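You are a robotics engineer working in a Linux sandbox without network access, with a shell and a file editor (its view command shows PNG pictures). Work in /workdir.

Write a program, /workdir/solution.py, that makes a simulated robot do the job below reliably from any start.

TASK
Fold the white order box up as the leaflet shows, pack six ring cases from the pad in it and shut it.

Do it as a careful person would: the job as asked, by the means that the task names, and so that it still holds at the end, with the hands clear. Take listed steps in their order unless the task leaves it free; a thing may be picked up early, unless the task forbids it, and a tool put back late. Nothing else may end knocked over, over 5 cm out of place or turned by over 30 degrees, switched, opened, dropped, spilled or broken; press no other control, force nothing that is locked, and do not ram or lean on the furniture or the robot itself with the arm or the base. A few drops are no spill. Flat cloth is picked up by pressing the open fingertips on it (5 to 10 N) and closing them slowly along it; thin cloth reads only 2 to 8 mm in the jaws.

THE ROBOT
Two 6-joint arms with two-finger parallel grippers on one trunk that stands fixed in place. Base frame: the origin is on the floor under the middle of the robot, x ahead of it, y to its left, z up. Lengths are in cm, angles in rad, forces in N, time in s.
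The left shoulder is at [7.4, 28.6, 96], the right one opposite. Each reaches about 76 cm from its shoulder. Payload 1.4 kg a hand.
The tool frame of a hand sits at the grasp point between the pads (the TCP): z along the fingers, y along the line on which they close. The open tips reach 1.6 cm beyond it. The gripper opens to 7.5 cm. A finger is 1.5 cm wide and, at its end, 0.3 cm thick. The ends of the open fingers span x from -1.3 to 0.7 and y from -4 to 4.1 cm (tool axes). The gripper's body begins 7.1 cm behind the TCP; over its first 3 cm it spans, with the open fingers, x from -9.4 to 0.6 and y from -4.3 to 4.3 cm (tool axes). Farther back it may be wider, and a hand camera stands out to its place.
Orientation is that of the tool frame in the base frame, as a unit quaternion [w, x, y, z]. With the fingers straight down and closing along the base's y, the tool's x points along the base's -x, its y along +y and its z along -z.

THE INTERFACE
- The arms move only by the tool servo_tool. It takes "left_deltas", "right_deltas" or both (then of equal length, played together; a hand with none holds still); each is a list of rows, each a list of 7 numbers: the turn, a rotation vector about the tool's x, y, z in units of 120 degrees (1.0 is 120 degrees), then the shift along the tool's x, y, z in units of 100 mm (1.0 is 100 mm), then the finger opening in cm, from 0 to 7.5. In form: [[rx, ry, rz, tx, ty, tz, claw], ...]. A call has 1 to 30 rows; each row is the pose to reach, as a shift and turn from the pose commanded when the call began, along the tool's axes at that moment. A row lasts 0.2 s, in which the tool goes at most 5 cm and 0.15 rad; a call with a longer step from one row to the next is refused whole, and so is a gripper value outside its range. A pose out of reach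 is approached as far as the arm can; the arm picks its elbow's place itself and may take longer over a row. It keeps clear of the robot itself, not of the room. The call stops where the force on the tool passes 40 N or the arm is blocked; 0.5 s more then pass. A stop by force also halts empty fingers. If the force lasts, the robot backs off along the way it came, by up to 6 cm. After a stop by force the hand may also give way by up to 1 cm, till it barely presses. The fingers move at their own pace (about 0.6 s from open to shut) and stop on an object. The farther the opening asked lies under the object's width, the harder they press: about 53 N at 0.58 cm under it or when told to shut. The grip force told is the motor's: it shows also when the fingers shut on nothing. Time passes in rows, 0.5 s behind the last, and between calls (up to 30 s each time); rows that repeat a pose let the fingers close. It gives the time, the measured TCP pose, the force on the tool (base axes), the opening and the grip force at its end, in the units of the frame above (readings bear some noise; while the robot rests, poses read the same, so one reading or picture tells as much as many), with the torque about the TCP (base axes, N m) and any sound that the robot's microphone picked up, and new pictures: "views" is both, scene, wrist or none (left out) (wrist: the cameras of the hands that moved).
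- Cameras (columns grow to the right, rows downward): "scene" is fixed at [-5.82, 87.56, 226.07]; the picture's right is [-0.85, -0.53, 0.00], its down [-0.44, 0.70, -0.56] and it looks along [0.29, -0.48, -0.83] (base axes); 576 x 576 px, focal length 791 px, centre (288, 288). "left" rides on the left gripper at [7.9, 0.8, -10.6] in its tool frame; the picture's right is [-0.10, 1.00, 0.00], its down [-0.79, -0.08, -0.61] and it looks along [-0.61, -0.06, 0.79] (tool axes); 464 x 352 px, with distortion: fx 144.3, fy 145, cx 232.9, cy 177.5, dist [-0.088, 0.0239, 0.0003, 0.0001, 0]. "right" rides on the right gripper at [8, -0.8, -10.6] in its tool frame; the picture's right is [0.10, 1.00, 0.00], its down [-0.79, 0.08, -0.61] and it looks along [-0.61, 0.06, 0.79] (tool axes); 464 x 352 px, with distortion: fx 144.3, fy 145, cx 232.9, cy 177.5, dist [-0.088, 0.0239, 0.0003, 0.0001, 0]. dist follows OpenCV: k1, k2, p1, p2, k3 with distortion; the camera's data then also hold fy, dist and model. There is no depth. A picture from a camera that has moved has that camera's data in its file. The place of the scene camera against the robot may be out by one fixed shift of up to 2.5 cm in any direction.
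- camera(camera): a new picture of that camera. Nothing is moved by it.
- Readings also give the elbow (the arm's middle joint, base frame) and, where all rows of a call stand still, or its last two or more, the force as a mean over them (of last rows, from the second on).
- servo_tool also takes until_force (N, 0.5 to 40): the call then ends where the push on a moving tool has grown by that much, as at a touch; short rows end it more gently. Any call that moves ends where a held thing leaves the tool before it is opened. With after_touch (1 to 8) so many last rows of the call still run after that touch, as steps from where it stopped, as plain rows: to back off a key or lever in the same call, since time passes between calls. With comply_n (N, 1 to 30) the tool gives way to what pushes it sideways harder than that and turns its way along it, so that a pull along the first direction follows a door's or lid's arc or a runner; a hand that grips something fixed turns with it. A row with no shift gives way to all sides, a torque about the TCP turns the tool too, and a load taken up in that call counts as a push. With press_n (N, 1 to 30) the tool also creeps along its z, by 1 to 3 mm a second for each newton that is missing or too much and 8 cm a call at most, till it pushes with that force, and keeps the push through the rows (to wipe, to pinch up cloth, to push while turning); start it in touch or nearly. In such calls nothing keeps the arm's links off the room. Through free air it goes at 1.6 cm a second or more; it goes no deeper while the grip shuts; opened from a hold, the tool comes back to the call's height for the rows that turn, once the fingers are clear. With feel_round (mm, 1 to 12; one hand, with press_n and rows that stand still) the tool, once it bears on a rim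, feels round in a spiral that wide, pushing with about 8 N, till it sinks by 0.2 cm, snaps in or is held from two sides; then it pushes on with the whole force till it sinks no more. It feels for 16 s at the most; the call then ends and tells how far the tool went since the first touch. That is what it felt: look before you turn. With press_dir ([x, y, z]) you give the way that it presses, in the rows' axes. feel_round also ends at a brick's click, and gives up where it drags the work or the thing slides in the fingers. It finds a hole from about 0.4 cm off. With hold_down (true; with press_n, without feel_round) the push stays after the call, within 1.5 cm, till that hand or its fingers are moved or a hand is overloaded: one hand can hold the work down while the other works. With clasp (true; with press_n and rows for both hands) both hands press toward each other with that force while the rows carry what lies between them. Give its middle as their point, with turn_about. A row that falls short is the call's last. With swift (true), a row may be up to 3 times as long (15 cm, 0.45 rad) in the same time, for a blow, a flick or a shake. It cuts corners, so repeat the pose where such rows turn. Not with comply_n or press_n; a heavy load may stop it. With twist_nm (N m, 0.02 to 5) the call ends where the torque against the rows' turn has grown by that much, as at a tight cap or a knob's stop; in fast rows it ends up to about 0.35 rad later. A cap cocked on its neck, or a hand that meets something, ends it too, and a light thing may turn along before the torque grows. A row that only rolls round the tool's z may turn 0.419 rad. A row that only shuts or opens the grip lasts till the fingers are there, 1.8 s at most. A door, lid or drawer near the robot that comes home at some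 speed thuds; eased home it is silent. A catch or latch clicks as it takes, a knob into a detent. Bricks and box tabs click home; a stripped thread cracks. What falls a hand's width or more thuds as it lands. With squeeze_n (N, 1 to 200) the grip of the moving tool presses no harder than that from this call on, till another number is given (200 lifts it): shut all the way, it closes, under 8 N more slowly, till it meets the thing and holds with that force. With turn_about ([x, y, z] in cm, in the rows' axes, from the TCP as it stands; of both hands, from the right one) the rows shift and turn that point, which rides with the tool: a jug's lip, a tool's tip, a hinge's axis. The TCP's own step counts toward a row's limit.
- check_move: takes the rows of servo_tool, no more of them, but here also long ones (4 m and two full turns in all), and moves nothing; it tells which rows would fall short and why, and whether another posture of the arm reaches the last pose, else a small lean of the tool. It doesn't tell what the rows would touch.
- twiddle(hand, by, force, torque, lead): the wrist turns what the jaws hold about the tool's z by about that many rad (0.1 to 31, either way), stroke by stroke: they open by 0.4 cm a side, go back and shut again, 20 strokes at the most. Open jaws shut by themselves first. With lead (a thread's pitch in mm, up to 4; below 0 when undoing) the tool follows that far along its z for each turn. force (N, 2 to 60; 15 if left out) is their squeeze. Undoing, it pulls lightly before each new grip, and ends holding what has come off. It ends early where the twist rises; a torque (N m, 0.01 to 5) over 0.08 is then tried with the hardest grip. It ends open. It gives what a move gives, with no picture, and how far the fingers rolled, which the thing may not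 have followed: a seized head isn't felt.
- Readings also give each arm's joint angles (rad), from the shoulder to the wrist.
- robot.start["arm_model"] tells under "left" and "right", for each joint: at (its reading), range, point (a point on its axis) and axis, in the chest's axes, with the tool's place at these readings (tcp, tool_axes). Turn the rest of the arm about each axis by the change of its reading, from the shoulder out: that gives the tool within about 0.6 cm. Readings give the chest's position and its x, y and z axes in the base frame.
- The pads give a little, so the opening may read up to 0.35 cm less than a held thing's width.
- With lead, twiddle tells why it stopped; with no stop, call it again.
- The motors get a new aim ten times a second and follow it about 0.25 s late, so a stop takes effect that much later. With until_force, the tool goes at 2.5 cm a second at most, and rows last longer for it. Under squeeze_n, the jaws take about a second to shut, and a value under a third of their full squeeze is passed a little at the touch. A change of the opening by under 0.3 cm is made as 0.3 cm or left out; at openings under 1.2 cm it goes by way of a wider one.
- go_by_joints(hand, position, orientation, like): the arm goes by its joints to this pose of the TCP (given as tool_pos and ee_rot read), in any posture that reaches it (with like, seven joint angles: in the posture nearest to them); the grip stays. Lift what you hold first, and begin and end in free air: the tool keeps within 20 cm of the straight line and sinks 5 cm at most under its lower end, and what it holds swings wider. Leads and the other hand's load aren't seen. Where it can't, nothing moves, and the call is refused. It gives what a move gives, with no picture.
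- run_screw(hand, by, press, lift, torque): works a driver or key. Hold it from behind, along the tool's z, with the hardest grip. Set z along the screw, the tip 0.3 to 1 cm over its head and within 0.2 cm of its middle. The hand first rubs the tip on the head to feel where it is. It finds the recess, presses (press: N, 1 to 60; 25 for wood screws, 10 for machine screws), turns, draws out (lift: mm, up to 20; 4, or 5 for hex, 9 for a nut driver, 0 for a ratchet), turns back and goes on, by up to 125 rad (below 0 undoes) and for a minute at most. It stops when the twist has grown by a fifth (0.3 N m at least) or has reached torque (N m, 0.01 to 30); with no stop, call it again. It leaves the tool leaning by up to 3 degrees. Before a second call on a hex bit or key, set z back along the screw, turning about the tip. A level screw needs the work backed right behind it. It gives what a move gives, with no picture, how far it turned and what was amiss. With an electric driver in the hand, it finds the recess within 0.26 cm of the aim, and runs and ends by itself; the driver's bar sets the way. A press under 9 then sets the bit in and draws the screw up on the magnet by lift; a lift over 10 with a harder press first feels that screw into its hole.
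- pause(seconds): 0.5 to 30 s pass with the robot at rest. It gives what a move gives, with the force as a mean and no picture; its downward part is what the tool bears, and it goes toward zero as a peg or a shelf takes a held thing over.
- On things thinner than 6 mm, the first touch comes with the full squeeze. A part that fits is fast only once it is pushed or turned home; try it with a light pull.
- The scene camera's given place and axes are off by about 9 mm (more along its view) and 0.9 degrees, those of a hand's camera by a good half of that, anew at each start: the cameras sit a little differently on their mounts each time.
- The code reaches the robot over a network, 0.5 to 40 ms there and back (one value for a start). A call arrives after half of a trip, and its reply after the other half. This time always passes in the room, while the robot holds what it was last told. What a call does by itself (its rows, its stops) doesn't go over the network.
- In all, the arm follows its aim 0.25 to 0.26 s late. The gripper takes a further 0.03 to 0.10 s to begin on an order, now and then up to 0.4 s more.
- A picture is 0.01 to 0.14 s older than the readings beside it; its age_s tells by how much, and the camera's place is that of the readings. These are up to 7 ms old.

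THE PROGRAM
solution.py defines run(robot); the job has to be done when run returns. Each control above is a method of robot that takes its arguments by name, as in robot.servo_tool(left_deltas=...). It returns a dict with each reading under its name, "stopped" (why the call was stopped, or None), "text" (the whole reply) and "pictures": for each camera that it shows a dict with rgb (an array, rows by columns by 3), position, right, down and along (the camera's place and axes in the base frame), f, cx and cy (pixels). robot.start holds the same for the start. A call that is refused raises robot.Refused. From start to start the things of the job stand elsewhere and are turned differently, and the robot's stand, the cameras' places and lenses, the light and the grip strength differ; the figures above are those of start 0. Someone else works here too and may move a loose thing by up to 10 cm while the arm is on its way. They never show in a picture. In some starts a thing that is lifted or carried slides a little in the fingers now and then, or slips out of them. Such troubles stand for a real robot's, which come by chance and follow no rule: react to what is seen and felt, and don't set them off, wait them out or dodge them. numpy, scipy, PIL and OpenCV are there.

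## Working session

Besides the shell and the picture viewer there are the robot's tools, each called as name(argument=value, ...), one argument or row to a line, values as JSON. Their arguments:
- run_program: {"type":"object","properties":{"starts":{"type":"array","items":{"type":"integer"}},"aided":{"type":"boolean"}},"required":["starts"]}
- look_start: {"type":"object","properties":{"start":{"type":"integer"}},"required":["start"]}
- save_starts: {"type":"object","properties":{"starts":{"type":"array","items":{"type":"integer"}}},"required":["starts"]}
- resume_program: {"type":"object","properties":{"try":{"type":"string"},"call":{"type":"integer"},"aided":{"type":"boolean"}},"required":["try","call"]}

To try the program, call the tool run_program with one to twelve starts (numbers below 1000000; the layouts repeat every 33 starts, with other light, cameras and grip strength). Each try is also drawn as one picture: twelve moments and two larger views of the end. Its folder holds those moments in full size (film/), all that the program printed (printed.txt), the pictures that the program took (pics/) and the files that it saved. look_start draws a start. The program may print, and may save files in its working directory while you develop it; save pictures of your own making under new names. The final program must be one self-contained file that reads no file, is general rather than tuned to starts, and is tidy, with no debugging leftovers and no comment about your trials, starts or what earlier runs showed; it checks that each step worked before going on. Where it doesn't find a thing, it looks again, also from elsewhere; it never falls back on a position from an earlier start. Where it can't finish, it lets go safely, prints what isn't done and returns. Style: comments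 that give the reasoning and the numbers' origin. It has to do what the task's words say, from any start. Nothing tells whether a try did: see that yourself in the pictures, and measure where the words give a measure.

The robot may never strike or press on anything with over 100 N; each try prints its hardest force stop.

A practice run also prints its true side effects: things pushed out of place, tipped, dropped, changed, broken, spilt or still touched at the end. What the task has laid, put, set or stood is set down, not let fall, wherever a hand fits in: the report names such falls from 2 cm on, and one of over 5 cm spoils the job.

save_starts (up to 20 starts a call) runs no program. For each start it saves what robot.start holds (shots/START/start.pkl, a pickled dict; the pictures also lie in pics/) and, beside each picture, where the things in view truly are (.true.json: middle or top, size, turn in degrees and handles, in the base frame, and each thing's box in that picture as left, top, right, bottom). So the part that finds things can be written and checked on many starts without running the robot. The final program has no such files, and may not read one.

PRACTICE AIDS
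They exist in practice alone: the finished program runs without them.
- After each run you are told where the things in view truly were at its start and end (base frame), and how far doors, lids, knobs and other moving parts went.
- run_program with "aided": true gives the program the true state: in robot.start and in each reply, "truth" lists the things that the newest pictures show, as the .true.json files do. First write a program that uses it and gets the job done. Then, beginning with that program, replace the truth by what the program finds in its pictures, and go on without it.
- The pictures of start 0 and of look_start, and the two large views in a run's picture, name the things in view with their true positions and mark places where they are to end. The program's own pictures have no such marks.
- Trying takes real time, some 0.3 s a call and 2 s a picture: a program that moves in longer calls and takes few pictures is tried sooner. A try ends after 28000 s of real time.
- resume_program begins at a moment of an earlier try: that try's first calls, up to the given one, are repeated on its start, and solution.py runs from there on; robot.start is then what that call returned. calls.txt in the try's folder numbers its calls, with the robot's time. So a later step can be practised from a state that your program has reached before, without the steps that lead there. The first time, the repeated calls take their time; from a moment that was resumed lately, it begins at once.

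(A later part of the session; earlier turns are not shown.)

```bash
cd /workdir && cat src/d_crease.py src/f_tray.py
```

```text
# ------------------------------------------------------------------------------------------- creases

INNER, MIDDLE, OUTER = 1, 0, -1
DOWN = np.diag([-1.0, 1.0, -1.0])               # fingers down, the camera on the robot's side
CAMERA, CAMERA_AXIS = np.array([7.9, 0, -10.6]), np.array([-0.61, 0, 0.79])       # in tool axes

# name: middle of the crease, the way out along the flat panel, the panel's width, and the room along the crease
LEVEL_CREASES = {
    'left side': ((-SIDE_X, 0), (-1, 0), SIDE_WIDTH, 5), 'right side': ((SIDE_X, 0), (1, 0), SIDE_WIDTH, 5),
    'left lid wing': ((-WING_X, 22), (-1, 0), WING_WIDTH, 2), 'right lid wing': ((WING_X, 22), (1, 0), WING_WIDTH, 2),
    'lid flap': ((0, FLAP_Y), (0, 1), FLAP_END - FLAP_Y, 4),
    'inner wall': ((0, INNER_Y), (0, -1), INNER_Y - INNER_END, 2),
    'front wall': ((0, FRONT_Y), (0, -1), FRONT_Y - INNER_END, 3)}


class Crease:
    """Poses of a hand in the upright plane across a level crease.

    u runs from the crease out along the flat panel, z up from the table. The fingers close in that plane.
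    A positive lean lifts the outer finger: the hand's body leans in over the box.
    """

    def __init__(self, arm, box, name, flip, along=0.0, slant=0.0):
        self.arm, self.box, self.name, self.flip, self.along, self.slant = arm, box, name, flip, along, slant
        self.middle, self.way_out, self.width, _ = LEVEL_CREASES[name]

    @property
    def out(self):
        return self.box.axes @ [*self.way_out, 0]

    @property
    def origin(self):
        return self.box.at(*self.middle) + self.along * np.cross(UP, self.out)

    @property
    def angle(self):
        return self.box.angles[self.name]

    def pose(self, u, z, lean, gap, finger=INNER, press=0.0, on=None, inward=0.0):
        """Waypoint with the end of `finger` at (u, z), pushing down and inward through the finger `on`."""
        out = self.out
        closing = out * cos(lean) + UP * sin(lean)
        R = tool_axes(out * sin(lean) - UP * cos(lean), self.flip * closing) @ turn([0, -np.radians(self.slant), 0])
        middle = self.origin + out * u + UP * z + closing * finger * gap / 2
        at = middle - closing * (finger if on is None else on) * (gap + CARD) / 2
        return self.arm.aim(middle, R, gap, -press * UP - inward * out, at)

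    def now(self):
        """u and z of the inner finger's end, and the lean, as read."""
        middle, R = self.arm.tip()
        closing = self.flip * R[:, 1]
        inner = middle - closing * self.arm.width / 2 - self.origin
        return inner @ self.out, inner[2], np.degrees(np.arcsin(closing[2]))

    def hover(self):
        return self.pose(1, 9, 0, OPEN, MIDDLE)

    def most_lean(self, limit=40):
        """How far the hand can lean in over this crease; below 0 if it cannot work here at all."""
        if min(map(self.arm.slack, (self.hover(), self.pose(0, CARD, -1, 6, press=21, inward=3)))) < 0.02:
            return -1
        for lean in range(2, limit + 1, 2):
            if min(self.arm.slack(self.pose(-3.5 * sin(lean), 3.5 * cos(lean), lean, 0, press=4)),
                   self.arm.slack(self.pose(0, CARD, lean, 4.5, press=21))) < 0.02:
                return lean - 2
        return limit


def best_crease(arm, box, name):
    """The place along a crease, and the way round for the hand, that leave the arm the most freedom."""
    room = LEVEL_CREASES[name][3]
    options = [Crease(arm, box, name, flip, along) for flip in (1, -1) for along in (-room, 0, room)]
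    return max(options, key=lambda c: c.most_lean(58) + 10 * min(arm.slack(c.hover()), 0.3) - 0.1 * abs(c.along))


def lift(rig, c, lean=2.5, press=21.0):
    """Start a flat panel: pinch it between its edge and a fingertip pressed on it, and tip it up.

    The pinch is only as hard as the pressed fingertip's friction, hence the firm press and the push inward.
    """
    edge = c.width * cos(c.angle)
    wide, tight, top = edge + 1.2, edge - 0.5, c.most_lean(50)

    def astride(z, gap, share=0.0):
        tilt = lean - np.degrees(np.arcsin(CARD / gap))       # one finger stands on the card, one beside it
        return c.pose(edge + 0.9 - (wide - gap) / 2, z, tilt, gap, OUTER, share * press, 0.3, 3 * (share > 0))

    if rig.move(c.arm, *[astride(z, wide) for z in (2.5, 1.5, 1.5, 0.7, 0.1)],
                *[astride(0, wide, share) for share in (0.35, 0.7, 1, 1)], *[astride(0, tight, 1)] * 3):
        u, _, tilt = c.now()
        log('  lift g', c.arm.grip, u, tilt)
        hold = edge - c.arm.width               # from the crease to the inner finger

        def raised(angle, gap, force):
            return c.pose(u + hold * (cos(angle) - 1) - CARD / 2 * sin(angle),
                          hold * sin(angle) + CARD / 2 * (1 + cos(angle)), angle + tilt, gap, press=force)

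        rig.move(c.arm, *[raised(a, tight, press) for a in [*np.arange(1, top, 7), *[top] * 4]],
                 raised(top, tight + 1, press / 3), c.pose(u - 0.5, 1.2, top / 2, OPEN))
    rig.fly(c.arm, c.pose(-1.5, 2.5, 0, OPEN), c.hover())


def clamp(rig, c, bite=3.6):
    """Close the fingers on a raised panel so that it stands up between them. Gives the fingers' height."""
    L, angle = c.width, c.angle
    edge, bite = L * cos(angle), min(L * sin(angle), L - 1.3, bite)
    middle = max(edge - 2.95, 0.5 * edge)       # the outer finger comes down 0.8 cm or more outside the edge
    if angle < 35:                              # a low edge needs the fingers right down on the table
        way = [c.pose(middle, z, -3, OPEN, MIDDLE) for z in (4, 1.5, 0.8, 0.2)]
        way += [c.pose(middle, CARD / 2, -3, OPEN, MIDDLE, press) for press in (3.5, 7, 10)]
        way += [c.pose(edge - gap, CARD, -2.3, gap, press=10, on=0.3) for gap in (6, 5)]
    else:
        low = max(0.6, L * sin(angle) - bite)
        way = [c.pose(middle, low + z, 0, OPEN, MIDDLE) for z in (4.4, 2, 0.5, 0)]
        way += [c.pose(edge + CARD / 2, low, 0, gap, OUTER) for gap in (6, 5)]
    for gap in (4.4, 3.8, 3.2, 2.6, 2.1, 1.7, 1.3, 0.9, 0.6, 0.3):
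        # The edge stays where it met the outer pad, so the hand rises as the panel does.
        up = max(angle, np.degrees(np.arctan2(bite + CARD, gap - CARD)))
        way += [c.pose(L * cos(up) + CARD / 2, max(0, L * sin(up) - bite), 0, gap, OUTER, 5 * (angle < 35), INNER)]
    way += [c.pose(0, L - bite + 0.6 * (angle < 35), 0, 0)] * 3 + [c.pose(0, L - bite, 0, 0)]
    rig.move(c.arm, *way) or rig.move(c.arm, *way[-6:])
    return L - bite


def unclamp(rig, c, height):
    """Let the panel spring back between the opening fingers, following it so that it doesn't shove the box."""
    way = []
    for angle in np.linspace(90, max(c.angle, 48), 5):
        gap = CARD + max(0, c.width * sin(angle) - height) * cos(angle) / sin(angle)
        way += [c.pose(c.width * cos(angle) + CARD / 2, height, 0, gap, OUTER)]
    edge = c.width * cos(angle)
    rig.fly(c.arm, *way, *[c.pose(edge + u, height, 0, gap, OUTER) for u, gap in ((0.6, 4), (1.2, 6), (1.2, 6))], c.hover())


def crease_moment(name, angle, rest):
    """N cm with which a crease resists: measured on a side wall, and taken in proportion to the crease's length."""
    _, point, axis, outline = PANELS[name]
    on_crease = outline[abs((outline - point[:2]) @ [axis[1], -axis[0]]) < 0.01]
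    return 0.018 * np.ptp(on_crease @ axis[:2]) * max(0, angle - max(rest, 0.57 * (angle - 10)))


def overbend(rig, c):
    """Fold a raised panel right over onto the card, since a crease springs back to 0.57 of its angle.

    The jaws lean it in as far as the wrist allows. Then they open a little and the outer fingertip presses it
    down, steeply enough for friction to keep the box in place. The same way leads back.
    """
    height, most = clamp(rig, c, 1.5), c.most_lean(54)
    leaning = [c.pose(-height * sin(a), height * cos(a), a, 0, press=a / 15) for a in np.linspace(0, most, 8)]
    trace(rig, c, leaning, 8)
    u, z, lean = c.now()
    r = min(z / cos(lean), height)              # from the crease to the fingertips, as the panel truly sits
    hinge = u + r * sin(lean)
    log('  r', r, 'hinge', hinge)

    def at(angle, gap, force):
        return c.pose(hinge + r * cos(angle), CARD / 2 + r * sin(angle), most, gap, OUTER, force, inward=force / 10)

    wide = CARD + 0.1 + (c.width - r) * sin(80 - most)
    way = [at(90 + most, 0, 7), at(90 + most, 0, 9), at(95 + most, wide, 10), at(155, wide, 11), *[at(170, wide, 12)] * 8,
           at(155, wide, 10), *[at(90 + most, 0, 7)] * 2]
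    trace(rig, c, way + leaning[::-1], 2)
    c.box.angles[c.name] = 92
    unclamp(rig, c, height)


def carry(rig, c, x, y, yaw):
    """Take the box by a side wall and slide it to a new place."""
    height, box = clamp(rig, c), c.box
    start, change = np.array([box.x, box.y, box.yaw]), np.array([x - box.x, y - box.y, wrapped(yaw - box.yaw)])
    way = []
    for share in np.r_[np.linspace(0, 1, 3 + int(max(abs(change * [1, 1, 0.4])))), 1, 1]:
        box.x, box.y, box.yaw = start + share * change
        way += [c.pose(0, height + 0.6, 0, 0)]  # raised a little, the card drags less
    rig.move(c.arm, *way)
    unclamp(rig, c, height)


# ---------------------------------------------------------------------------------------------- tray

# Points on the four edges of the wedge that the shut fingers form, from TIP in tool axes.
WEDGE = np.array([[x, y * (0.3 + 0.27 * h), -h] for h in np.arange(0, 5, 0.1) for x in (0.8, -0.6 - 1.1 * h)
                  for y in (1, -1)])


def hand_axes(box, over_x, over_y, plate):
    """Fingers down, the body leaning over toward the box's +X and +Y, the broad side toward the azimuth `plate`."""
    along = -box.axes @ [np.tan(np.radians(over_x)), np.tan(np.radians(over_y)), 1]
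    return tool_axes(along, np.cross(box.axes @ [cos(plate), sin(plate), 0], along))


def first_clear(rig, arm, ways):
    for way in ways:
        if rig.clear(arm, way):
            return way
    raise OutOfReach(f'the {arm.name} hand cannot reach')


class Hold:
    """One hand's shut fingers press the card on the table while the other hand works."""

    def __init__(self, rig, arm, spot, orientations):
        def way(R):
            # The robot calls an arm blocked when it is some 11 cm short of its aim, so a soft posture presses less.
            give = np.linalg.norm(arm.forward(arm.aim(spot, R, 0, -UP))[0] - arm.forward(arm.aim(spot, R, 0))[0])
            return ([arm.aim(spot + z * UP, R, 0) for z in (10, 6, 3, 1.5, 0.8, 0.3)] +
                    [arm.aim(spot, R, 0, -f * UP) for f in np.linspace(0, min(22, 9.3 / give), 6)])

        self.rig, self.arm, self.way = rig, arm, first_clear(rig, arm, map(way, orientations))

    def __enter__(self):
        self.rig.fly(self.arm, self.way[0])
        self.rig.move(self.arm, *self.way[1:])
        return self

    def __exit__(self, *trouble):
        self.rig.fly(self.arm, *self.way[-3::-2], self.way[0])


def hold_floor(rig, arm, box):
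    """Press the floor panel, at its front with the right hand or at its back with the left one."""
    s = -arm.side
    return Hold(rig, arm, box.at(-1, 5 * s, CARD),
                (hand_axes(box, x, y * s, plate) for y in (20, 30, 40) for x in (-5, -15, -25, -35) for plate in (0, -40 * s)))


def fold_ear(rig, arm, box, name, top=150):
    """Push an ear round with the shut fingertips, far past square since it springs back.

    The hand leans out past the ear's end, to push low and far from the crease. A push on the top edge would
    bend the side wall in past upright, and the ear's lower corner would jam on the floor.
    """
    side, _, _, outline = PANELS[name]
    start, standing, signs = box.angles[name], box.angles[side], np.sign(outline[0])
    spot = signs * [SIDE_X + 1.8, EAR_Y + 3.6]
    angles = np.r_[np.arange(start - 20, top, 8), [top] * 10, np.linspace(top, 0.6 * top - 15, 6)]
    sides = standing + np.interp(angles, [start, start + 20, 90, 150], [0, 8, 4, -6])
    poses = [Box(box.x, box.y, box.yaw, {name: a, side: s}).panel_poses()[name] for a, s in zip(angles, sides)]

    def way(R):
        tips, pushes = [], []
        for angle, (face, t) in zip(angles, poses):
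            wedge = WEDGE @ R.T @ face + [*spot, 0]
            touching = max(wedge[within(outline, wedge)], key=lambda p: p[2])
            tips += [face @ [*spot, -touching[2]] + t]
            moment = np.interp(angle - start, [-1, 0, 20, 150], [0, 2, 6, 10])
            pushes += [face[:, 2] * moment / max(2.5, abs(touching[1]) - EAR_Y)]
        return ([arm.aim(tips[0] * [1, 1, 0] + (TABLE + z) * UP, R, 0) for z in (10, 6)] +
                [arm.aim(tip, R, 0, push) for tip, push in zip(tips, pushes)] +
                [arm.aim(tips[-1] * [1, 1, 0] + (TABLE + z) * UP, R, 0) for z in (6, 10)])

    s = signs[1]
    options = (product((-30, -40, -20, -50), (40, 30), (35, 60)) if signs[0] > 0 else
               product((0, 10, -10), (40, 30, 20), (60, 90, 45)))
    first, *rest = first_clear(rig, arm, (way(hand_axes(box, x, y * s, plate * s)) for x, y, plate in options))
    rig.fly(arm, first)
    return trace2(rig, arm, box, rest, 3)


def front_way(rig, arm, box, poses):
    """Waypoints at the front wall, with the least slant of the hand that brings them all in reach."""
    for slant, along in product(range(0, 45, 5), (0, -3)):
        c = Crease(arm, box, 'front wall', -1, along, slant)
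        way = poses(c)
        if rig.clear(arm, way):
            log('front', slant, along)
            rig.fly(arm, way[0])
            return c, way[1:]
    raise OutOfReach('the front wall is out of reach')


def raise_front(rig, arm, box):
    """Lift the free edge of the front strip on the outer pad and carry it up to the ears."""
    def poses(c):
        L = c.width

        def at(u, z, press=0.0, inward=0.0):
            return c.pose(u, z, -35, 4, OUTER, press, None, inward)

        way = [at(L + 1.5, z) for z in (10, 5, 2.5, 1.2, 0.5, 0.3)] + [at(u, 0.3) for u in (L + 0.5, L - 0.5)]
        way += [at(r * cos(a), 0.3 + r * sin(a), -2 * cos(a), 1.5 + 1.5 * sin(a))
                for a, r in zip(np.linspace(0, 105, 16), np.linspace(L - 1.2, 8, 16))]
        return way + [way[-1]] * 8 + [at(u, z) for u, z in ((0, 8), (2, 8), (4, 8), (6, 8), (8, 12))]

    c, way = front_way(rig, arm, box, poses)
    return trace(rig, c, way, 3)


def roll_front(rig, arm, box):
    """Turn the inner wall over and down with the inner fingertip, then pinch it home against the outer one."""
    def poses(c):
        way = [c.pose(u, z, -40, 5, inward=push) for u, z, push in
               ((8, 11, 0), (8, 7.5, 0), (6, 7.6, 0), (4, 8, 1), (2, 8.5, 2), (0.5, 8.9, 3))]
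        for over in range(0, 151, 15):
            u, z = -0.6 - 3.6 * sin(over), 5.3 + 3.6 * cos(over)
            lean = np.interp(over, [45, 90, 135, 150], [-40, -25, -10, -5])
            gap = (0.3 - u) / cos(lean) if over > 70 else 5.5
            force = np.interp(over, [0, 60, 100, 150], [3.5, 5, 5, 2])
            way += [c.pose(u, z, lean, gap, press=force * sin(over), inward=force * max(0, cos(over)))]
        way += [c.pose(0.2, 1.8, 0, gap, OUTER) for gap in (2, 1.4, *[0.6] * 5)]
        return way + [c.pose(-0.35, z, 0, gap, MIDDLE) for z, gap in ((2, 2), (2, 3), (5, 3), (9, 3))]

    c, way = front_way(rig, arm, box, poses)
    return trace(rig, c, way, 2)
```

```bash
cd /workdir && cat dev.py exp25.py src/c_vis.py src/e_survey.py
```

```text
# ---- dev hooks
import pickle, os, glob
np.set_printoptions(precision=2, suppress=True, linewidth=200)
_LOG = open('log.txt', 'w', buffering=1)
def log(*a): print(*[round(float(v), 2) if isinstance(v, (float, np.floating)) else v for v in a], file=_LOG)
def true_box(rig, box=None, reply=None):
    box = box or Box(0, 0, 0)
    for t in (reply or rig.reply).get('truth', []):
        n = t['name']
        if n == 'white order box':
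            box.x, box.y, box.yaw = *t['centre'][:2], t['yaw']
        elif n.startswith('white order box ') and 'now' in t:
            box.angles[n[16:]] = t['now']
    return box
def brief(box): return ' '.join('%s=%.0f' % (''.join(w[0] for w in n.split()), a) for n, a in box.angles.items() if abs(a) > 1.5)
def show(rig, box, tag=''):
    names = [t['name'][16:] for t in rig.reply.get('truth', [])]
    miss = [''.join(w[0] for w in n.split()) for n in PANELS if n not in names and n != 'floor']
    log(tag, 't', rig.reply['t'], 'box', box.x, box.y, box.yaw, brief(box), '?' + ','.join(miss) if miss else '')
def sync(rig, box, tag=''):
    true_box(rig, box); show(rig, box, tag)
DATA = []
def dev_look(rig, box, arm, tag=''):
    r = rig.robot.camera(camera=arm.name); pic = r['pictures'][arm.name]
    true_box(rig, box); rig.reply = {**rig.reply, 'truth': r['truth']}; true_box(rig, box)
    DATA.append((tag, arm.name, {k: v for k, v in rig.reply.items() if k not in ('text', 'pictures')}, pic, dict(box.angles), (box.x, box.y, box.yaw)))
    pickle.dump(DATA, open('data.pkl', 'wb'))
    show(rig, box, tag)
EDGES = {(51.7,14.9):35,(43.7,18.3):20,(48.9,20.7):30,(53.7,19.2):30,(47.7,14.3):30,(42.0,21.0):25,(43.8,23.0):20,(41.9,16.0):30,(38.3,5.5):25,(41.2,10.5):25,(49.3,23.0):35,(46.7,11.7):25,(51.4,8.5):30,(49.3,8.0):25,(47.5,34.2):30,(47.4,26.8):30,(43.8,14.2):30,(51.0,13.5):30,(46.9,17.0):30,(38.9,27.6):20,(44.5,17.7):30,(45.3,12.1):30,(36.9,17.6):20,(42.6,5.2):25,(32.6,19.7):20,(41.2,8.0):25,(45.1,12.9):25,(48.9,23.2):35,(47.5,6.0):30,(50.3,25.1):35,(46.6,16.0):30,(40.8,15.2):25,(39.9,22.5):25}
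def dev_pad(reply):
    C = np.array([t['centre'][:2] for t in reply['truth'] if t['name'] == 'ring case'])
    m = C.mean(0); v = np.linalg.svd(C - m)[2]
    return np.array([m + a * 12.5 * v[0] + b * 7.8 * v[1] for a, b in ((1, 1), (1, -1), (-1, -1), (-1, 1))])
def state_key(rig):
    return '%.2f_%.2f' % tuple(rig.robot.start['pictures']['scene']['position'][:2])
def save_state(rig, **more):
    pickle.dump((state_key(rig), [(a.offsets, a.shift, a.mount) for a in rig.arms], more), open('state.pkl', 'wb'))
def load_state(rig, run=None):
    for f in ['/workdir/runs/%s/state.pkl' % run] if run else sorted(glob.glob('/workdir/runs/*/state.pkl'))[::-1]:
        try: k, arms, *more = pickle.load(open(f, 'rb'))
        except Exception: continue
        if run or k == state_key(rig):
            for a, v in zip(rig.arms, arms): a.offsets, a.shift, a.mount = v
            log('state from', f)
            return more[0] if more else {}
    log('no state')
TRACE = [False]
def trace2(rig, arm, box, way, n=1, c=None, **k):
    for i in range(0, len(way), n if TRACE[0] else len(way)):
        ok = rig.move(arm, *way[i:i + (n if TRACE[0] else len(way))], **k)
        if TRACE[0] or not ok:
            b = true_box(rig, Box(box.x, box.y, box.yaw, box.angles))
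            ch = Box(0, 0, 0, {k: v for k, v in b.angles.items() if abs(v - box.angles[k]) > 1.5})
            log('    ', (np.array(c.now()) if c else box.local(arm.tip()[0])).round(1), 'w', arm.width, 'g', arm.grip, 'F', arm.force.round(0), brief(ch), 'mv', (b.at(0, 0) - box.at(0, 0))[:2].round(1), b.yaw - box.yaw, 'CLICK' * ('click' in rig.reply['text']))
        if not ok: return False
    return True
def trace(rig, c, way, n=1, **k): return trace2(rig, c.arm, c.box, way, n, c, **k)
def dev_resume(rig, box, run):
    more = load_state(rig, run)
    for arm in rig.arms: arm.lost = True; rig.fly(arm, arm.sent)
    sync(rig, box, 'resume')
    return more
def pad_limit(pad, x, half=15.5, room=4):
    P = np.concatenate([np.linspace(a, b, 30) for a, b in zip(pad, np.roll(pad, -1, 0))])
    P = P[abs(P[:, 0] - x) < half]
    return P[:, 1].max() + 18.85 + room if len(P) else -99
def overview(rig, box, arm):
    """one picture of the whole blank, so that the truth lists all panels"""
    rig.fly(arm, survey_poses(arm, box, 1)[0]); dev_look(rig, box, arm, 'overview')
def raise_panel(rig, box, name):
    arm = rig.left
    for attempt in range(6):
        c = best_crease(arm, box, name); rig.fly(arm, c.hover()); dev_look(rig, box, arm, name)
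        if c.angle > 40: return
        lift(rig, c) if c.angle < 5 else unclamp(rig, c, clamp(rig, c))
def move_box(rig, box, x, y, yaw=0):
    arm = rig.left
    for attempt in range(6):
        if abs(box.x - x) < 1.2 and abs(box.y - y) < 1.2 and abs(wrapped(box.yaw - yaw)) < 4: return
        cs = [best_crease(arm, box, n) for n in ('left side', 'right side')]
        c = max(cs, key=lambda c: (c.most_lean() > 20 or (c.angle > 5 and c.most_lean() >= 0), c.origin[0] > 28, c.angle))
        rig.fly(arm, c.hover())
        dev_look(rig, box, arm, 'move by %s to %.1f %.1f' % (c.name, x, y))
        if c.angle < 18: lift(rig, c)
        else: carry(rig, c, x, y, yaw)
        sync(rig, box, 'moved')
def why(rig):
    return ' | '.join(l for l in rig.reply['text'].split('\n') if 'stopped' in l or 'reach' in l)[:260]
def fold_level(rig, box, name, goal, tries=2):
    arm = rig.left; tilted = 0
    for attempt in range(7):
        c = best_crease(arm, box, name); rig.fly(arm, c.hover()); dev_look(rig, box, arm, '%s %d %d lean %d' % (name, c.flip, c.along, c.most_lean(58)))
        if c.angle > goal or tilted == tries: return
        if c.angle < 18: lift(rig, c)
        else: overbend(rig, c); tilted += 1
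def stand_side(rig, box, name):
    arm = rig.left; c = best_crease(arm, box, name); c.along = 0; rig.fly(arm, c.hover()); dev_look(rig, box, arm, name)
    h = clamp(rig, c, 2); box.angles[name] = 85; unclamp(rig, c, h); dev_look(rig, box, arm, name)

def run(robot):
    rig = Rig(robot); box = true_box(rig); L, R = rig.left, rig.right
    edge = EDGES.get((box.x, box.y), 30); pad = dev_pad(robot.start)
    if load_state(rig) is None: survey(rig, box, np.array([box.x, box.y, box.yaw]))
    save_state(rig, edge=edge, pad=pad)
    park(rig, R)
    x = max(40, edge + 6); y = max(14, pad_limit(pad, x))
    move_box(rig, box, x, y)
    fold_level(rig, box, 'left side', 80)
    fold_level(rig, box, 'right side', 80)
    move_box(rig, box, x, y)
    fold_level(rig, box, 'inner wall', 12)
    park(rig, L)
    with hold_floor(rig, R, box):
        for name in ('left back ear', 'right back ear'):
            fold_ear(rig, L, box, name); dev_look(rig, box, L, name)
        park(rig, L)
    park(rig, R)
    with hold_floor(rig, L, box):
        for name in ('left front ear', 'right front ear'):
            fold_ear(rig, R, box, name); dev_look(rig, box, R, name)
        park(rig, R)
    for name in ('right side', 'left side'): stand_side(rig, box, name)
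    with hold_floor(rig, L, box):
        raise_front(rig, R, box); dev_look(rig, box, R, 'raised'); dev_look(rig, box, L, 'raised')
        TRACE[0] = True
        roll_front(rig, R, box); dev_look(rig, box, R, 'rolled'); dev_look(rig, box, L, 'rolled')
        park(rig, R)
    park(rig, L)
    sync(rig, box, 'end')


# -------------------------------------------------------------------------------------------- seeing

class View:
    """A picture with its camera; a hand camera's pose follows the arm's calibration."""

    def __init__(self, picture, arm=None):
        self.data, self.arm = picture, arm
        self.rgb = np.asarray(picture['rgb'])
        u, _, v = np.linalg.svd(np.column_stack([picture['right'], picture['down'], picture['along']]))
        self.R, self.p = u @ v, np.array(picture['position'], float)
        if arm:
            p, R = arm.reading
            self.q = arm.q
            self.on_tool = R.T @ self.R, R.T @ (self.p - p)
            self.R, self.p = self.placed(arm.offsets, arm.shift, arm.mount)

    def placed(self, offsets, shift, mount):
        p, R, _ = self.arm.forward(self.q + offsets)
        return R @ turn(mount[:3]) @ self.on_tool[0], p + shift + R @ (self.on_tool[1] + mount[3:])

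    def pixels(self, local):
        """Pixel coordinates of points given in the camera's axes."""
        depth = np.maximum(local[..., 2], 1e-3)
        x, y = local[..., 0] / depth, local[..., 1] / depth
        if 'dist' in self.data:
            k1, k2, p1, p2, _ = self.data['dist']
            r2 = np.minimum(x * x + y * y, 9)
            s = 1 + k1 * r2 + k2 * r2 * r2
            x, y = x * s + 2 * p1 * x * y + p2 * (r2 + 2 * x * x), y * s + p1 * (r2 + 2 * y * y) + 2 * p2 * x * y
        d = self.data                           # the given centre counts from a pixel's corner
        return np.stack([d['f'] * x + d['cx'], d.get('fy', d['f']) * y + d['cy']], -1) - 0.5

    def project(self, points):
        return self.pixels((points - self.p) @ self.R)


def sample(image, uv):
    uv = uv.astype(np.float32)
    return cv2.remap(image, uv[..., 0], uv[..., 1], cv2.INTER_LINEAR, borderMode=cv2.BORDER_REPLICATE)


def flat_outline(step=0.5):
    """Points on the flat blank's rim, with their outward normals."""
    points, normals = [], []
    for *_, outline in PANELS.values():
        for a, b in zip(outline, np.roll(outline, -1, 0)):
            n = int(np.linalg.norm(b - a) / step)
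            if n:
                normal = unit([b[1] - a[1], a[0] - b[0]])
                p = a + (b - a) * ((np.arange(n) + 0.5) / n)[:, None]
                free = ~np.any([within(other, p + gap * normal)
                                for *_, other in PANELS.values() for gap in (0.1, 0.6, 1.2)], 0)
                points += [[*xy, CARD] for xy in p[free]]
                normals += [[*normal, 0]] * free.sum()
    return np.array(points), np.array(normals)


RIM, RIM_NORMALS = flat_outline()


def fit_flat(view, box, spans=(22, 16, 12, 8, 6, 4, 3, 2, 2)):
    """The camera's pose in box axes, from the flat blank's rim; None if the rim doesn't fit."""
    Rc, pc = box.axes.T @ view.R, box.local(view.p)
    grey = cv2.GaussianBlur(view.rgb.astype(np.float32)[:, :, [0, 2]].mean(2), (0, 0), 0.7)
    white = np.percentile(grey, 90)
    for span in spans:
        def seen(points, x=np.zeros(6)):
            return view.pixels((points - pc - x[3:]) @ Rc @ turn(x[:3]))

        uv = seen(RIM)
        along = seen(RIM + 0.05 * np.cross(RIM_NORMALS, UP)) - uv
        normal = np.c_[along[:, 1], -along[:, 0]] / (np.linalg.norm(along, axis=1)[:, None] + 1e-9)
        normal *= np.sign(((seen(RIM + 0.05 * RIM_NORMALS) - uv) * normal).sum(1))[:, None]
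        s = np.arange(-span - 1.5, span + 1.6, 0.25)
        profile = sample(grey, uv[:, None] + normal[:, None] * s[None, :, None])
        drop = profile[:, :-4] - profile[:, 4:]
        k, i = np.argmax(drop[:, 4:-4], 1) + 4, np.arange(len(uv))
        a, b, c = drop[i, k - 1], drop[i, k], drop[i, k + 1]
        found = uv + normal * (s[2:-2][k] + 0.25 * np.clip(0.5 * (a - c) / (a - 2 * b + c - 1e-6), -1, 1))[:, None]
        good = ((((RIM - pc) @ Rc)[:, 2] > 2) & (uv > 3).all(1) & (uv < np.array(grey.shape[::-1]) - 4).all(1)
                & (b > 0.04 * white) & (profile.min(1) > 0.3 * white))
        if good.sum() < 40:
            return None

        def misfit(x):
            return ((seen(RIM[good], x) - found[good]) * normal[good]).sum(1)

        x = np.zeros(6)
        for round_ in range(5):
            r = misfit(x)
            J = np.column_stack([(misfit(x + e * 1e-4) - r) / 1e-4 for e in np.eye(6)])
            weight = 1 / (1 + (r / max(0.4, span / 4 / (1 + round_))) ** 2)
            x -= np.linalg.solve(J.T @ (J * weight[:, None]) + np.diag([100] * 3 + [0.1] * 3), J.T @ (weight * r))
        error = np.median(abs(misfit(x)))
        Rc, pc = Rc @ turn(x[:3]), pc + x[3:]
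    return (Rc, pc) if error < 0.25 and good.sum() > 90 else None


def calibrate(rig, box, sightings, touches=(), anchor=None):
    """Fit both arms' errors and the blank's place.

    sightings: (view, camera pose in box axes); touches: (arm, joint angles with the fingers' ends on the blank).
    """
    home = np.array([0, 0.3, 1.6, 1.24, np.pi / 2, 0])        # fingers down in front of the shoulder
    spread = np.r_[np.radians([0.5, 0.4, 1, 4, 2, 3]), [np.inf] * 3, np.radians([0.4] * 3), [0.5] * 3]

    def misfit(x):
        guess, r = Box(*x[30:]), []
        for view, (Rc, pc) in sightings:
            own = x[:15] if view.arm is rig.left else x[15:30]
            R, p = view.placed(own[:6], own[6:9], own[9:])
            r += [turn_of(R @ (guess.axes @ Rc).T) / np.radians(0.25), (p - guess.at(*pc)) / 0.1]
        for arm, q in touches:
            own = x[:15] if arm is rig.left else x[15:30]
            p, R, _ = arm.forward(q + own[:6])
            r += [[((p + own[6:9] + R @ TIP)[2] - TABLE - CARD) / 0.03]]
        for arm, own in zip(rig.arms, (x[:15], x[15:30])):
            # The readings are within some millimetres at the fingers, however far the hand is turned.
            r += [own / spread, (arm.forward(home + own[:6])[0] + own[6:9] - arm.forward(home)[0]) / 0.4]
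        if anchor is not None:
            r += [(x[30:] - anchor) / [.03, .03, .3]]
        return np.concatenate(r)

    x = np.concatenate([np.r_[arm.offsets, arm.shift, arm.mount] for arm in rig.arms] + [[box.x, box.y, box.yaw]])
    fit = least_squares(misfit, x, loss='soft_l1', f_scale=1.5, x_scale='jac', max_nfev=15)
    x = fit.x
    for arm, own in zip(rig.arms, (x[:15], x[15:30])):
        arm.offsets, arm.shift, arm.mount = own[:6], own[6:9], own[9:]
    box.x, box.y, box.yaw = x[30:]
    return fit.fun[:6 * len(sightings)].reshape(-1, 6)


def view_pose(arm, target, distance, heading, pitch=0.0, slant=0.0):
    """Waypoint from which the hand's camera looks at `target`; heading 0 looks away from the shoulder."""
    away = np.degrees(np.arctan2(*(target - arm.root)[1::-1]))
    R = yawed(away) @ turn(np.radians([slant, -pitch, 0])) @ yawed(heading) @ DOWN
    return arm.aim(target - R @ (distance * CAMERA_AXIS + CAMERA - TIP), R, OPEN)


def park(rig, arm):
    """Take a hand up and out of the other's way."""
    rig.fly(arm, arm.aim(np.array([28, -38.0 * arm.side, 100]), DOWN, OPEN))


def survey_poses(arm, box, count):
    """Waypoints that show the blank from as different wrist postures as the arm allows."""
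    options = []
    for Y, distance, heading, pitch, slant in product((-10, 0, 10), (26, 31, 36), (-80, -40, 0, 40, 80),
                                                      (-15, 0, 20), (-20, 0, 20)):
        w = view_pose(arm, box.at(-3, Y), distance, heading, pitch, slant)
        if arm.slack(w) > 0.1:
            tip = arm.tip(w)[0]
            X, Y, z = box.local(tip)            # low over the blank, or on the robot's side of it
            if 8 < z < 20 and tip[0] > 28 and X < 8 and Y < 20:
                options.append(w)
    options = np.array(options)
    chosen = [np.argmin(abs(options[:, 4:6] - [np.pi / 2, 0]).sum(1))]
    while len(chosen) < count:
        apart = np.linalg.norm((options[:, None, :6] - options[chosen, :6]) * [1, 1, 1, 1.5, 1.5, 0.6], axis=2)
        chosen.append(np.argmax(apart.min(1)))
    return sorted(options[chosen], key=lambda w: w[5])


def survey(rig, box, anchor=None):
    sightings, touches = [], []
    for arm, count in ((rig.right, 6), (rig.left, 7)):
        park(rig, rig.left if arm is rig.right else rig.right)
        for w in survey_poses(arm, box, count):
            rig.move(arm, w)
            view = View(rig.picture(arm.name), arm)
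            found = fit_flat(view, box)
            log('survey', arm.name, w, box.local(arm.tip()[0]).round(0), found is not None)
            if found:
                sightings.append((view, found))
                if sum(v.arm is arm for v, _ in sightings) == 1:
                    calibrate(rig, box, sightings, touches, anchor)
        calibrate(rig, box, sightings, touches, anchor)
        spots = [box.at(X, Y, CARD) for X, Y in ((-5, 0), (-7, -12), (-7, -16.5), (-12.5, -11))]
        poses = [(spot, yawed(np.degrees(np.arctan2(*(spot - arm.root)[1::-1]))) @ turn([0, -np.radians(lean), 0]) @ DOWN)
                 for lean in (0, 15, 30) for spot in spots]
        for spot, R in poses:
            if arm.slack(arm.aim(spot + 6 * UP, R, 0)) > 0.03:
                rig.move(arm, *[arm.aim(spot + z * UP, R, 0) for z in (6, 3, 1.5, 0.8, 0.3)],
                         *[arm.aim(spot, R, 0, -f * UP) for f in (0, 4, 8, 10, 10)])
                log('touch', arm.name, box.local(arm.tip()[0]), box.local(spot), R[2, 2], arm.force)
                if R[2, 2] < -0.99:
                    touches.append((arm, arm.q))
                rig.move(arm, arm.aim(spot + 2 * UP, R, 0), arm.aim(spot + 8 * UP, R, OPEN))
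                break
    r = calibrate(rig, box, sightings, touches, anchor)
    log('residuals', abs(r).max(0), len(sightings))
    for arm in rig.arms:
        log(arm.name, np.degrees(arm.offsets), arm.shift, np.degrees(arm.mount[:3]), arm.mount[3:])
```

run_program(
  starts=[11,6],
  aided=true,
)

```text
start 11: the program ran to its end; ended at 273 s after 130 calls; force stops 0; side effects: none; picture: runs/064_start11/film.png
truly, at the start (base frame, cm): white order box middle [46.7, 11.7, 75.1], turned 11.0 degrees; ring case middle [47.0, -24.7, 76.9], turned -17.0 degrees; white order box inside top [46.6, 11.8, 75.3], turned 11.0 degrees; ring case middle [44.4, -32.8, 76.9], turned -22.0 degrees; ring case middle [49.6, -16.6, 76.9], turned -14.0 degrees; ring case middle [42.0, -14.2, 76.9], turned -21.0 degrees; ring case middle [36.8, -30.4, 76.9], turned -15.0 degrees; ring case middle [39.4, -22.3, 76.9], turned -13.0 degrees; white order box left front ear middle [36.4, -1.3, 75.1], turned to -0.0 degrees (shut 90.0, open 0.0); white order box left side middle [34.3, 9.2, 75.1], turned to 0.0 degrees (shut 90.0, open 0.0); white order box left back ear middle [32.2, 19.6, 75.1], turned to 0.0 degrees (shut 90.0, open 0.0); white order box front wall middle [48.7, 1.3, 75.1], turned to -0.0 degrees (shut 90.0, open 0.0); white order box wall top middle [49.3, -1.5, 75.1], turned to 0.0 degrees (shut 90.0, open 0.0); white order box inner wall middle [49.8, -4.2, 75.1], turned to 0.0 degrees (shut 90.0, open 0.0); pad middle [43.2, -23.5, 75.3], turned -18.0 degrees; white order box back wall middle [44.6, 22.1, 75.1], turned to -0.0 degrees (shut 90.0, open 0.0)
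truly, at the end (base frame, cm): white order box middle [39.2, 14.9, 75.1], turned 1.0 degrees; ring case middle [47.0, -24.7, 76.9], turned -17.0 degrees; white order box inside top [39.2, 15.1, 75.3], turned 1.0 degrees; ring case middle [44.4, -32.8, 76.9], turned -22.0 degrees; ring case middle [49.6, -16.6, 76.9], turned -14.0 degrees; ring case middle [42.0, -14.2, 76.9], turned -21.0 degrees; ring case middle [36.8, -30.4, 76.9], turned -15.0 degrees; ring case middle [39.4, -22.3, 76.9], turned -13.0 degrees; white order box left lid wing middle [27.2, 35.7, 75.2], turned to 0.0 degrees (shut 90.0, open 0.0); white order box left back ear middle [31.3, 22.6, 77.9], turned to 89.6 degrees (shut 90.0, open 0.0); white order box lid middle [38.8, 35.6, 75.2], turned to -0.1 degrees (shut 90.0, open 0.0); white order box lid flap middle [38.6, 45.3, 75.2], turned to 0.1 degrees (shut 90.0, open 0.0); pink mould half middle [42.5, -45.0, 75.8], turned -84.0 degrees; white order box back wall middle [39.0, 25.5, 75.2], turned to 0.1 degrees (shut 90.0, open 0.0); white order box left side middle [28.7, 14.7, 77.6], turned to 83.3 degrees (shut 90.0, open 0.0); pad middle [43.2, -23.5, 75.3], turned -18.0 degrees
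truly, parts that move: white order box left front ear turns from 90 (shut) to 0 (open) degrees: -0 at the start, -7.4 to 164 on the way, 88.6 at the end; white order box left side turns from 90 (shut) to 0 (open) degrees: 0 at the start, 0 to 139.1 on the way, 83.3 at the end; white order box left back ear turns from 90 (shut) to 0 (open) degrees: 0 at the start, -7.6 to 162.5 on the way, 89.6 at the end; white order box front wall turns from 90 (shut) to 0 (open) degrees: -0 at the start, -0.8 to 91.1 on the way, 51.5 at the end; white order box wall top turns from 90 (shut) to 0 (open) degrees: 0 at the start, -1.6 to 55.9 on the way, 26.3 at the end; white order box inner wall turns from 90 (shut) to 0 (open) degrees: 0 at the start, 0 to 123.2 on the way, 69 at the end; white order box back wall turns from 90 (shut) to 0 (open) degrees: -0 at the start, -0.5 to 0.4 on the way, 0.1 at the end; white order box left lid wing turns from 90 (shut) to 0 (open) degrees: 0 at the start, 0 to 0 on the way, 0 at the end

start 6: the program crashed; ended at 229 s after 112 calls; force stops 4, the hardest at 40 N; side effects: none; picture: runs/064_start6/film.png
truly, at the start (base frame, cm): white order box middle [43.8, 23.0, 75.1], turned -12.0 degrees; ring case middle [35.3, -8.8, 76.9], turned 77.0 degrees; white order box inside top [43.8, 23.2, 75.3], turned -12.0 degrees; ring case middle [36.6, -0.9, 76.9], turned 84.0 degrees; ring case middle [45.0, -2.3, 76.9], turned 81.0 degrees; ring case middle [52.0, -11.6, 76.9], turned 83.0 degrees; ring case middle [53.3, -3.7, 76.9], turned 76.0 degrees; ring case middle [43.6, -10.2, 76.9], turned 85.0 degrees; locating pin middle [28.0, -58.5, 76.6], turned -90.0 degrees; mould clamp middle [40.5, -45.0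, 78.8], turned -90.0 degrees; spacer middle [32.2, -59.5, 76.7], turned -90.0 degrees; thumb nut middle [36.7, -59.5, 77.0], turned -90.0 degrees; pink mould half middle [32.5, -30.0, 75.8], turned -84.0 degrees; locating pin middle [28.0, -62.5, 76.6], turned -90.0 degrees; white order box left front ear middle [29.3, 15.0, 75.1], turned to -0.0 degrees (shut 90.0, open 0.0); fittings board middle [32.5, -62.5, 75.6], turned -90.0 degrees
truly, at the end (base frame, cm): white order box middle [44.9, 37.8, 75.2], turned 55.0 degrees; ring case middle [35.3, -8.8, 76.9], turned 77.0 degrees; white order box inside top [44.7, 37.9, 75.4], turned 55.0 degrees; ring case middle [36.6, -0.9, 76.9], turned 84.0 degrees; ring case middle [45.0, -2.3, 76.9], turned 81.0 degrees; ring case middle [52.0, -11.6, 76.9], turned 83.0 degrees; ring case middle [53.3, -3.7, 76.9], turned 76.0 degrees; ring case middle [43.6, -10.2, 76.9], turned 85.0 degrees; white order box left side middle [38.8, 29.1, 77.6], turned to 80.2 degrees (shut 90.0, open 0.0); white order box left back ear middle [34.0, 35.8, 78.0], turned to 90.8 degrees (shut 90.0, open 0.0); white order box left front ear middle [48.0, 23.8, 77.8], turned to 17.2 degrees (shut 90.0, open 0.0); white order box back wall middle [36.1, 43.9, 75.1], turned to 0.4 degrees (shut 90.0, open 0.0); white order box right back ear middle [42.8, 49.3, 78.3], turned to 81.3 degrees (shut 90.0, open 0.0); white order box front wall middle [53.6, 31.7, 75.3], turned to 1.8 degrees (shut 90.0, open 0.0); white order box right side middle [51.1, 46.8, 77.5], turned to 71.8 degrees (shut 90.0, open 0.0); white order box wall top middle [55.9, 30.1, 75.5], turned to 1.7 degrees (shut 90.0, open 0.0)
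truly, parts that move: white order box left front ear turns from 90 (shut) to 0 (open) degrees: -0 at the start, -1.3 to 21.1 on the way, 17.2 at the end; white order box left side turns from 90 (shut) to 0 (open) degrees: 0 at the start, 0 to 131.8 on the way, 80.2 at the end; white order box front wall turns from 90 (shut) to 0 (open) degrees: -0 at the start, -1.2 to 1.8 on the way, 1.8 at the end; white order box wall top turns from 90 (shut) to 0 (open) degrees: 0 at the start, -0.6 to 2.1 on the way, 1.7 at the end; white order box inner wall turns from 90 (shut) to 0 (open) degrees: 0 at the start, -0.1 to 23.6 on the way, 23 at the end; white order box left back ear turns from 90 (shut) to 0 (open) degrees: 0 at the start, -1.3 to 164.7 on the way, 90.8 at the end; white order box back wall turns from 90 (shut) to 0 (open) degrees: -0 at the start, -0.3 to 0.9 on the way, 0.4 at the end; white order box left lid wing turns from 90 (shut) to 0 (open) degrees: 0 at the start, 0 to 0.5 on the way, 0.5 at the end
Traceback (most recent call last):
  File "solution.py", line 934, in run
    for name in ('right side', 'left side'): stand_side(rig, box, name)
                                             ~~~~~~~~~~^^^^^^^^^^^^^^^^
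  File "solution.py", line 909, in stand_side
    arm = rig.left; c = best_crease(arm, box, name); c.along = 0; rig.fly(arm, c.hover()); dev_look(rig, box, arm, name)
                                                                  ~~~~~~~^^^^^^^^^^^^^^^^
  File "solution.py", line 214, in fly
    self.move(arm, *way)
    ~~~~~~~~~^^^^^^^^^^^
  File "solution.py", line 200, in move
    raise OutOfReach(f'the {arm.name} hand cannot reach')
<run_path>.OutOfReach: the left hand cannot reach
```

```bash
cd /workdir && sed 's/?.*//' runs/064_start11/log.txt; echo ======; sed 's/?.*//' runs/064_start6/log.txt | cut -c1-220
```

```text
state from /workdir/runs/052_start11/state.pkl
move by left side to 40.0 14.0 t 4.0 box 46.7 11.7 11.0  
  lift g 14.5 -0.0 -2.11
moved t 11.9 box 47.0 11.7 11.0 ls=12 
move by left side to 40.0 14.0 t 12.7 box 47.0 11.7 11.0 ls=12 
  lift g 11.4 0.1 -2.19
moved t 20.6 box 47.2 11.8 11.0 ls=19 
move by left side to 40.0 14.0 t 21.4 box 47.2 11.8 11.0 ls=19 
moved t 32.3 box 39.1 13.9 0.0 ls=47 
left side 1 -5 lean 50 t 37.5 box 39.1 13.9 0.0 ls=47 
   STOP stopped in row 16 (left hand): the held thing left the tool; the commanded pose is now the measured one
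  r 3.43 hinge 0.08
   resync left [-0.01  0.01  0.01 -0.02  0.   -0.01] [-0.    0.    0.01 -0.    0.   -0.01] 58.7
left side 1 -5 lean 50 t 59.6 box 39.6 13.9 1.0 ls=79 lfe=-6 lbe=-6 
  r 3.43 hinge 0.09
left side 1 -5 lean 50 t 75.3 box 39.9 14.1 2.0 ls=83 lfe=-7 lbe=-8 
right side 1 0 lean 58 t 80.6 box 39.9 14.1 2.0 ls=83 lfe=-7 lbe=-8 
  lift g 10.3 -0.21 -2.84
right side 1 0 lean 58 t 90.4 box 39.6 14.0 1.0 ls=83 lfe=-7 lbe=-8 rs=19 
  r 3.43 hinge 0.05
right side 1 0 lean 58 t 107.3 box 39.3 14.2 1.0 ls=82 lfe=-7 lbe=-8 rs=80 rfe=-3 rbe=-4 
  r 3.43 hinge 0.11
right side 1 0 lean 58 t 123.5 box 38.9 14.4 1.0 ls=82 lfe=-7 lbe=-8 rs=84 rfe=-5 rbe=-6 
inner wall -1 0 lean 58 t 126.5 box 38.9 14.4 1.0 ls=82 lfe=-7 lbe=-8 rs=84 rfe=-5 rbe=-6 
  lift g 6.1 -0.03 -2.28
inner wall -1 0 lean 58 t 136.1 box 38.9 15.0 1.0 iw=17 ls=82 lfe=-7 lbe=-8 rs=84 rfe=-5 rbe=-6 
left back ear t 157.3 box 38.9 15.0 1.0 iw=17 ls=71 lfe=-7 lbe=90 rs=84 rfe=-5 rbe=-6 
right back ear t 168.6 box 38.9 15.0 1.0 iw=17 ls=71 lfe=-7 lbe=90 rs=69 rfe=-5 rbe=82 
left front ear t 193.1 box 39.1 15.0 2.0 wt=-2 iw=13 ls=70 lfe=91 lbe=90 rs=69 rfe=-5 rbe=82 
right front ear t 204.4 box 39.1 15.0 2.0 wt=-2 iw=13 ls=70 lfe=91 lbe=90 rs=68 rfe=91 rbe=82 
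right side t 212.2 box 39.1 15.0 2.0 iw=13 ls=70 lfe=91 lbe=90 rs=68 rfe=91 rbe=82 
right side t 219.8 box 39.1 15.2 2.0 iw=13 ls=70 lfe=91 lbe=90 rs=85 rfe=91 rbe=82 
left side t 225.1 box 39.1 15.2 2.0 iw=13 ls=70 lfe=91 lbe=90 rs=85 rfe=91 rbe=82 
left side t 232.7 box 39.2 14.9 1.0 iw=13 ls=83 lfe=91 lbe=90 rs=85 rfe=91 rbe=82 
front 0 0
raised t 249.3 box 39.2 14.9 1.0 fw=46 iw=19 ls=83 lfe=91 lbe=90 rs=84 rfe=91 rbe=82 
raised t 249.3 box 39.2 14.9 1.0 fw=46 iw=19 ls=83 lfe=91 lbe=90 rs=84 rfe=91 rbe=82 
front 0 -3
     [  6.2   7.4 -39.8] w 5.0 g 0.1 F [-0. -0.  1.]  mv [0. 0.] 0.0 
     [  1.8   8.7 -40.7] w 5.0 g 0.0 F [-2. -2.  0.] fw=72 mv [0. 0.] 0.0 
     [ -1.4   9.6 -41.9] w 5.47 g 0.0 F [-1. -1.  0.] fw=87 wt=4 iw=23 mv [0. 0.] 0.0 
     [ -3.    8.8 -41.5] w 5.47 g 0.1 F [-1. -3.  3.] fw=91 wt=9 iw=33 mv [0. 0.] 0.0 
     [ -4.    7.4 -36.4] w 5.51 g 0.8 F [-2. -2.  3.] fw=91 wt=17 iw=48 lfe=97 rfe=98 mv [0. 0.] 0.0 
     [ -4.    4.9 -24.7] w 5.04 g 0.8 F [-3. -2.  4.] fw=91 wt=17 iw=84 lfe=96 rfe=96 mv [0. 0.] 0.0 
     [ -3.9   3.5 -15.8] w 4.18 g 1.0 F [-4. -3.  4.] fw=91 wt=16 iw=106 mv [0. 0.] 0.0 
     [-2.8  3.1 -6.4] w 2.88 g 13.8 F [4. 3. 4.] fw=89 wt=25 iw=115 lfe=90 rfe=90 mv [0. 0.] 0.0 
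     [-2.1  2.9 -1.8] w 2.12 g 44.9 F [4. 2. 4.] fw=90 wt=35 iw=118 ls=86 lfe=90 rfe=90 mv [0. 0.] 0.0 
     [-0.8  2.8 -1. ] w 0.9 g 28.1 F [5. 6. 3.] fw=91 wt=54 iw=123 ls=87 mv [0. 0.] 0.0 
     [-0.8  2.7 -0.8] w 0.86 g 26.8 F [1. 2. 2.] fw=91 wt=56 iw=122 ls=88 mv [0. 0.] 0.0 
     [-1.8  2.6 -1.3] w 2.02 g 1.5 F [-4. -4.  1.] fw=89 wt=45 iw=114 ls=88 lfe=90 rfe=90 mv [0. 0.] 0.0 
     [-2.3  4.3 -0.8] w 3.02 g 1.6 F [-4. -4. -1.] fw=84 wt=35 iw=95 ls=87 lfe=89 rfe=89 mv [0. 0.] 0.0 
     [-1.7  8.2  0.4] w 2.99 g 0.1 F [ 3.  3. -1.] fw=52 wt=26 iw=69 lfe=89 rfe=89 mv [0. 0.] 0.0 
rolled t 265.9 box 39.2 14.9 1.0 fw=52 wt=26 iw=69 ls=83 lfe=89 lbe=90 rs=84 rfe=89 rbe=82 
rolled t 265.9 box 39.2 14.9 1.0 fw=52 wt=26 iw=69 ls=83 lfe=89 lbe=90 rs=84 rfe=89 rbe=82 
end t 272.8 box 39.2 14.9 1.0 fw=52 wt=26 iw=69 ls=83 lfe=89 lbe=90 rs=84 rfe=89 rbe=82 
======
state from /workdir/runs/052_start6/state.pkl
move by left side to 40.0 26.4 t 3.7 box 43.8 23.0 -12.0  
   STOP stopped in row 12 (left hand): the force on the tool passed its limit at 40 N (the readings are from after the stop); the commanded pose is now the measured one
   resync left [-0.    0.02  0.   -0.03  0.01 -0.  ] [-0.    0.01  0.   -0.    0.   -0.  ] 8.4
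moved t 8.4 box 44.2 23.0 -11.0  
move by left side to 40.0 26.4 t 9.6 box 44.2 23.0 -11.0  
  lift g 13.7 -0.09 -2.04
moved t 17.8 box 44.6 23.0 -11.0 ls=13 
move by left side to 40.0 26.4 t 18.9 box 44.6 23.0 -11.0 ls=13 
  lift g 24.9 -0.11 -2.52
moved t 27.0 box 44.9 23.0 -11.0 ls=19 
move by left side to 40.0 26.4 t 27.9 box 44.9 23.0 -11.0 ls=19 
moved t 38.2 box 39.6 26.3 1.0 ls=41 
left side 1 0 lean 44 t 39.1 box 39.6 26.3 1.0 ls=41 
   STOP stopped in row 16 (left hand): the held thing left the tool; the commanded pose is now the measured one
   STOP stopped in row 2 (left hand): the held thing left the tool; the commanded pose is now the measured one
  r 3.43 hinge -0.78
   resync left [-0.01  0.01  0.01 -0.01 -0.   -0.  ] [-0.01  0.01  0.   -0.01 -0.   -0.  ] 55.5
left side 1 0 lean 44 t 56.4 box 40.1 26.4 2.0 ls=76 
  r 3.43 hinge -0.6
left side 1 0 lean 44 t 72.2 box 40.5 26.6 3.0 ls=80 
right side -1 0 lean 58 t 74.2 box 40.5 26.6 3.0 ls=80 
   STOP stopped in row 13 (left hand): the force on the tool passed its limit at 40 N (the readings are from after the stop); the commanded pose is now the measured one
   resync left [ 0.   -0.01  0.04 -0.01  0.01  0.  ] [ 0.   -0.01  0.01 -0.01  0.   -0.  ] 79.3
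right side -1 0 lean 58 t 80.2 box 39.9 26.7 2.0 ls=80 
   STOP stopped in row 13 (left hand): the force on the tool passed its limit at 40 N (the readings are from after the stop); the commanded pose is now the measured one
   resync left [0.   0.01 0.01 0.   0.   0.  ] [0.   0.01 0.   0.   0.   0.  ] 85.3
right side -1 0 lean 58 t 86.3 box 39.3 26.7 2.0 ls=80 
  lift g 15.8 -0.66 -3.58
right side -1 0 lean 58 t 97.1 box 39.1 26.7 2.0 ls=80 rs=20 
  r 3.43 hinge 0.11
right side 1 0 lean 58 t 118.2 box 38.7 26.3 3.0 ls=80 rs=80 rfe=-3 rbe=-4 
  r 3.43 hinge 0.26
right side 1 0 lean 58 t 134.2 box 38.5 26.2 3.0 ls=80 rs=84 rfe=-6 rbe=-6 
move by right side to 40.0 26.4 t 135.3 box 38.5 26.2 3.0 ls=80 rs=84 rfe=-6 rbe=-6 
moved t 144.8 box 39.7 26.5 1.0 ls=80 rs=84 rfe=-6 rbe=-6 
inner wall -1 0 lean 58 t 147.8 box 39.7 26.5 1.0 ls=79 rs=84 rfe=-6 rbe=-6 
  lift g 16.2 -0.18 -2.7
inner wall -1 0 lean 58 t 158.0 box 39.6 27.1 1.0 iw=20 ls=79 rs=84 rfe=-6 rbe=-6 
   resync right [ 0.01 -0.03  0.06 -0.02 -0.01  0.01] [ 0.   -0.    0.01 -0.01 -0.01  0.  ] 165.5
left back ear t 180.2 box 39.6 27.1 1.0 iw=20 ls=68 lbe=91 rs=84 rfe=-6 rbe=-6 
right back ear t 191.8 box 39.6 27.1 1.0 iw=20 ls=68 lbe=91 rs=72 rfe=-6 rbe=82 
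   STOP right hand out of reach, approached as far as the arm can: row 3 (row 3: the arm would meet the robot's body; short by 0.3 cm and 0.0 rad) | stopped in row 4 (right hand): the force on the tool passed its limit a
     [-18.6  -7.9   0.8] w 0.0 g 0.0 F [-0. -2.  0.]  mv [0.1 0. ] 0.0 
left front ear t 209.4 box 39.7 27.1 1.0 iw=20 ls=68 lbe=91 rs=72 rfe=-6 rbe=82 
   resync right [-0.01 -0.01  0.02 -0.   -0.01 -0.  ] [-0. -0. -0.  0. -0.  0.] 212.7
right front ear t 222.5 box 44.9 37.8 55.0 fw=2 wt=2 iw=20 ls=80 lfe=17 lbe=91 rs=72 rfe=-6 rbe=81 
   resync left [-0.04 -0.04 -0.1   0.11 -0.1  -0.  ] [-0.01 -0.   -0.01  0.01 -0.01 -0.01] 228.8
```

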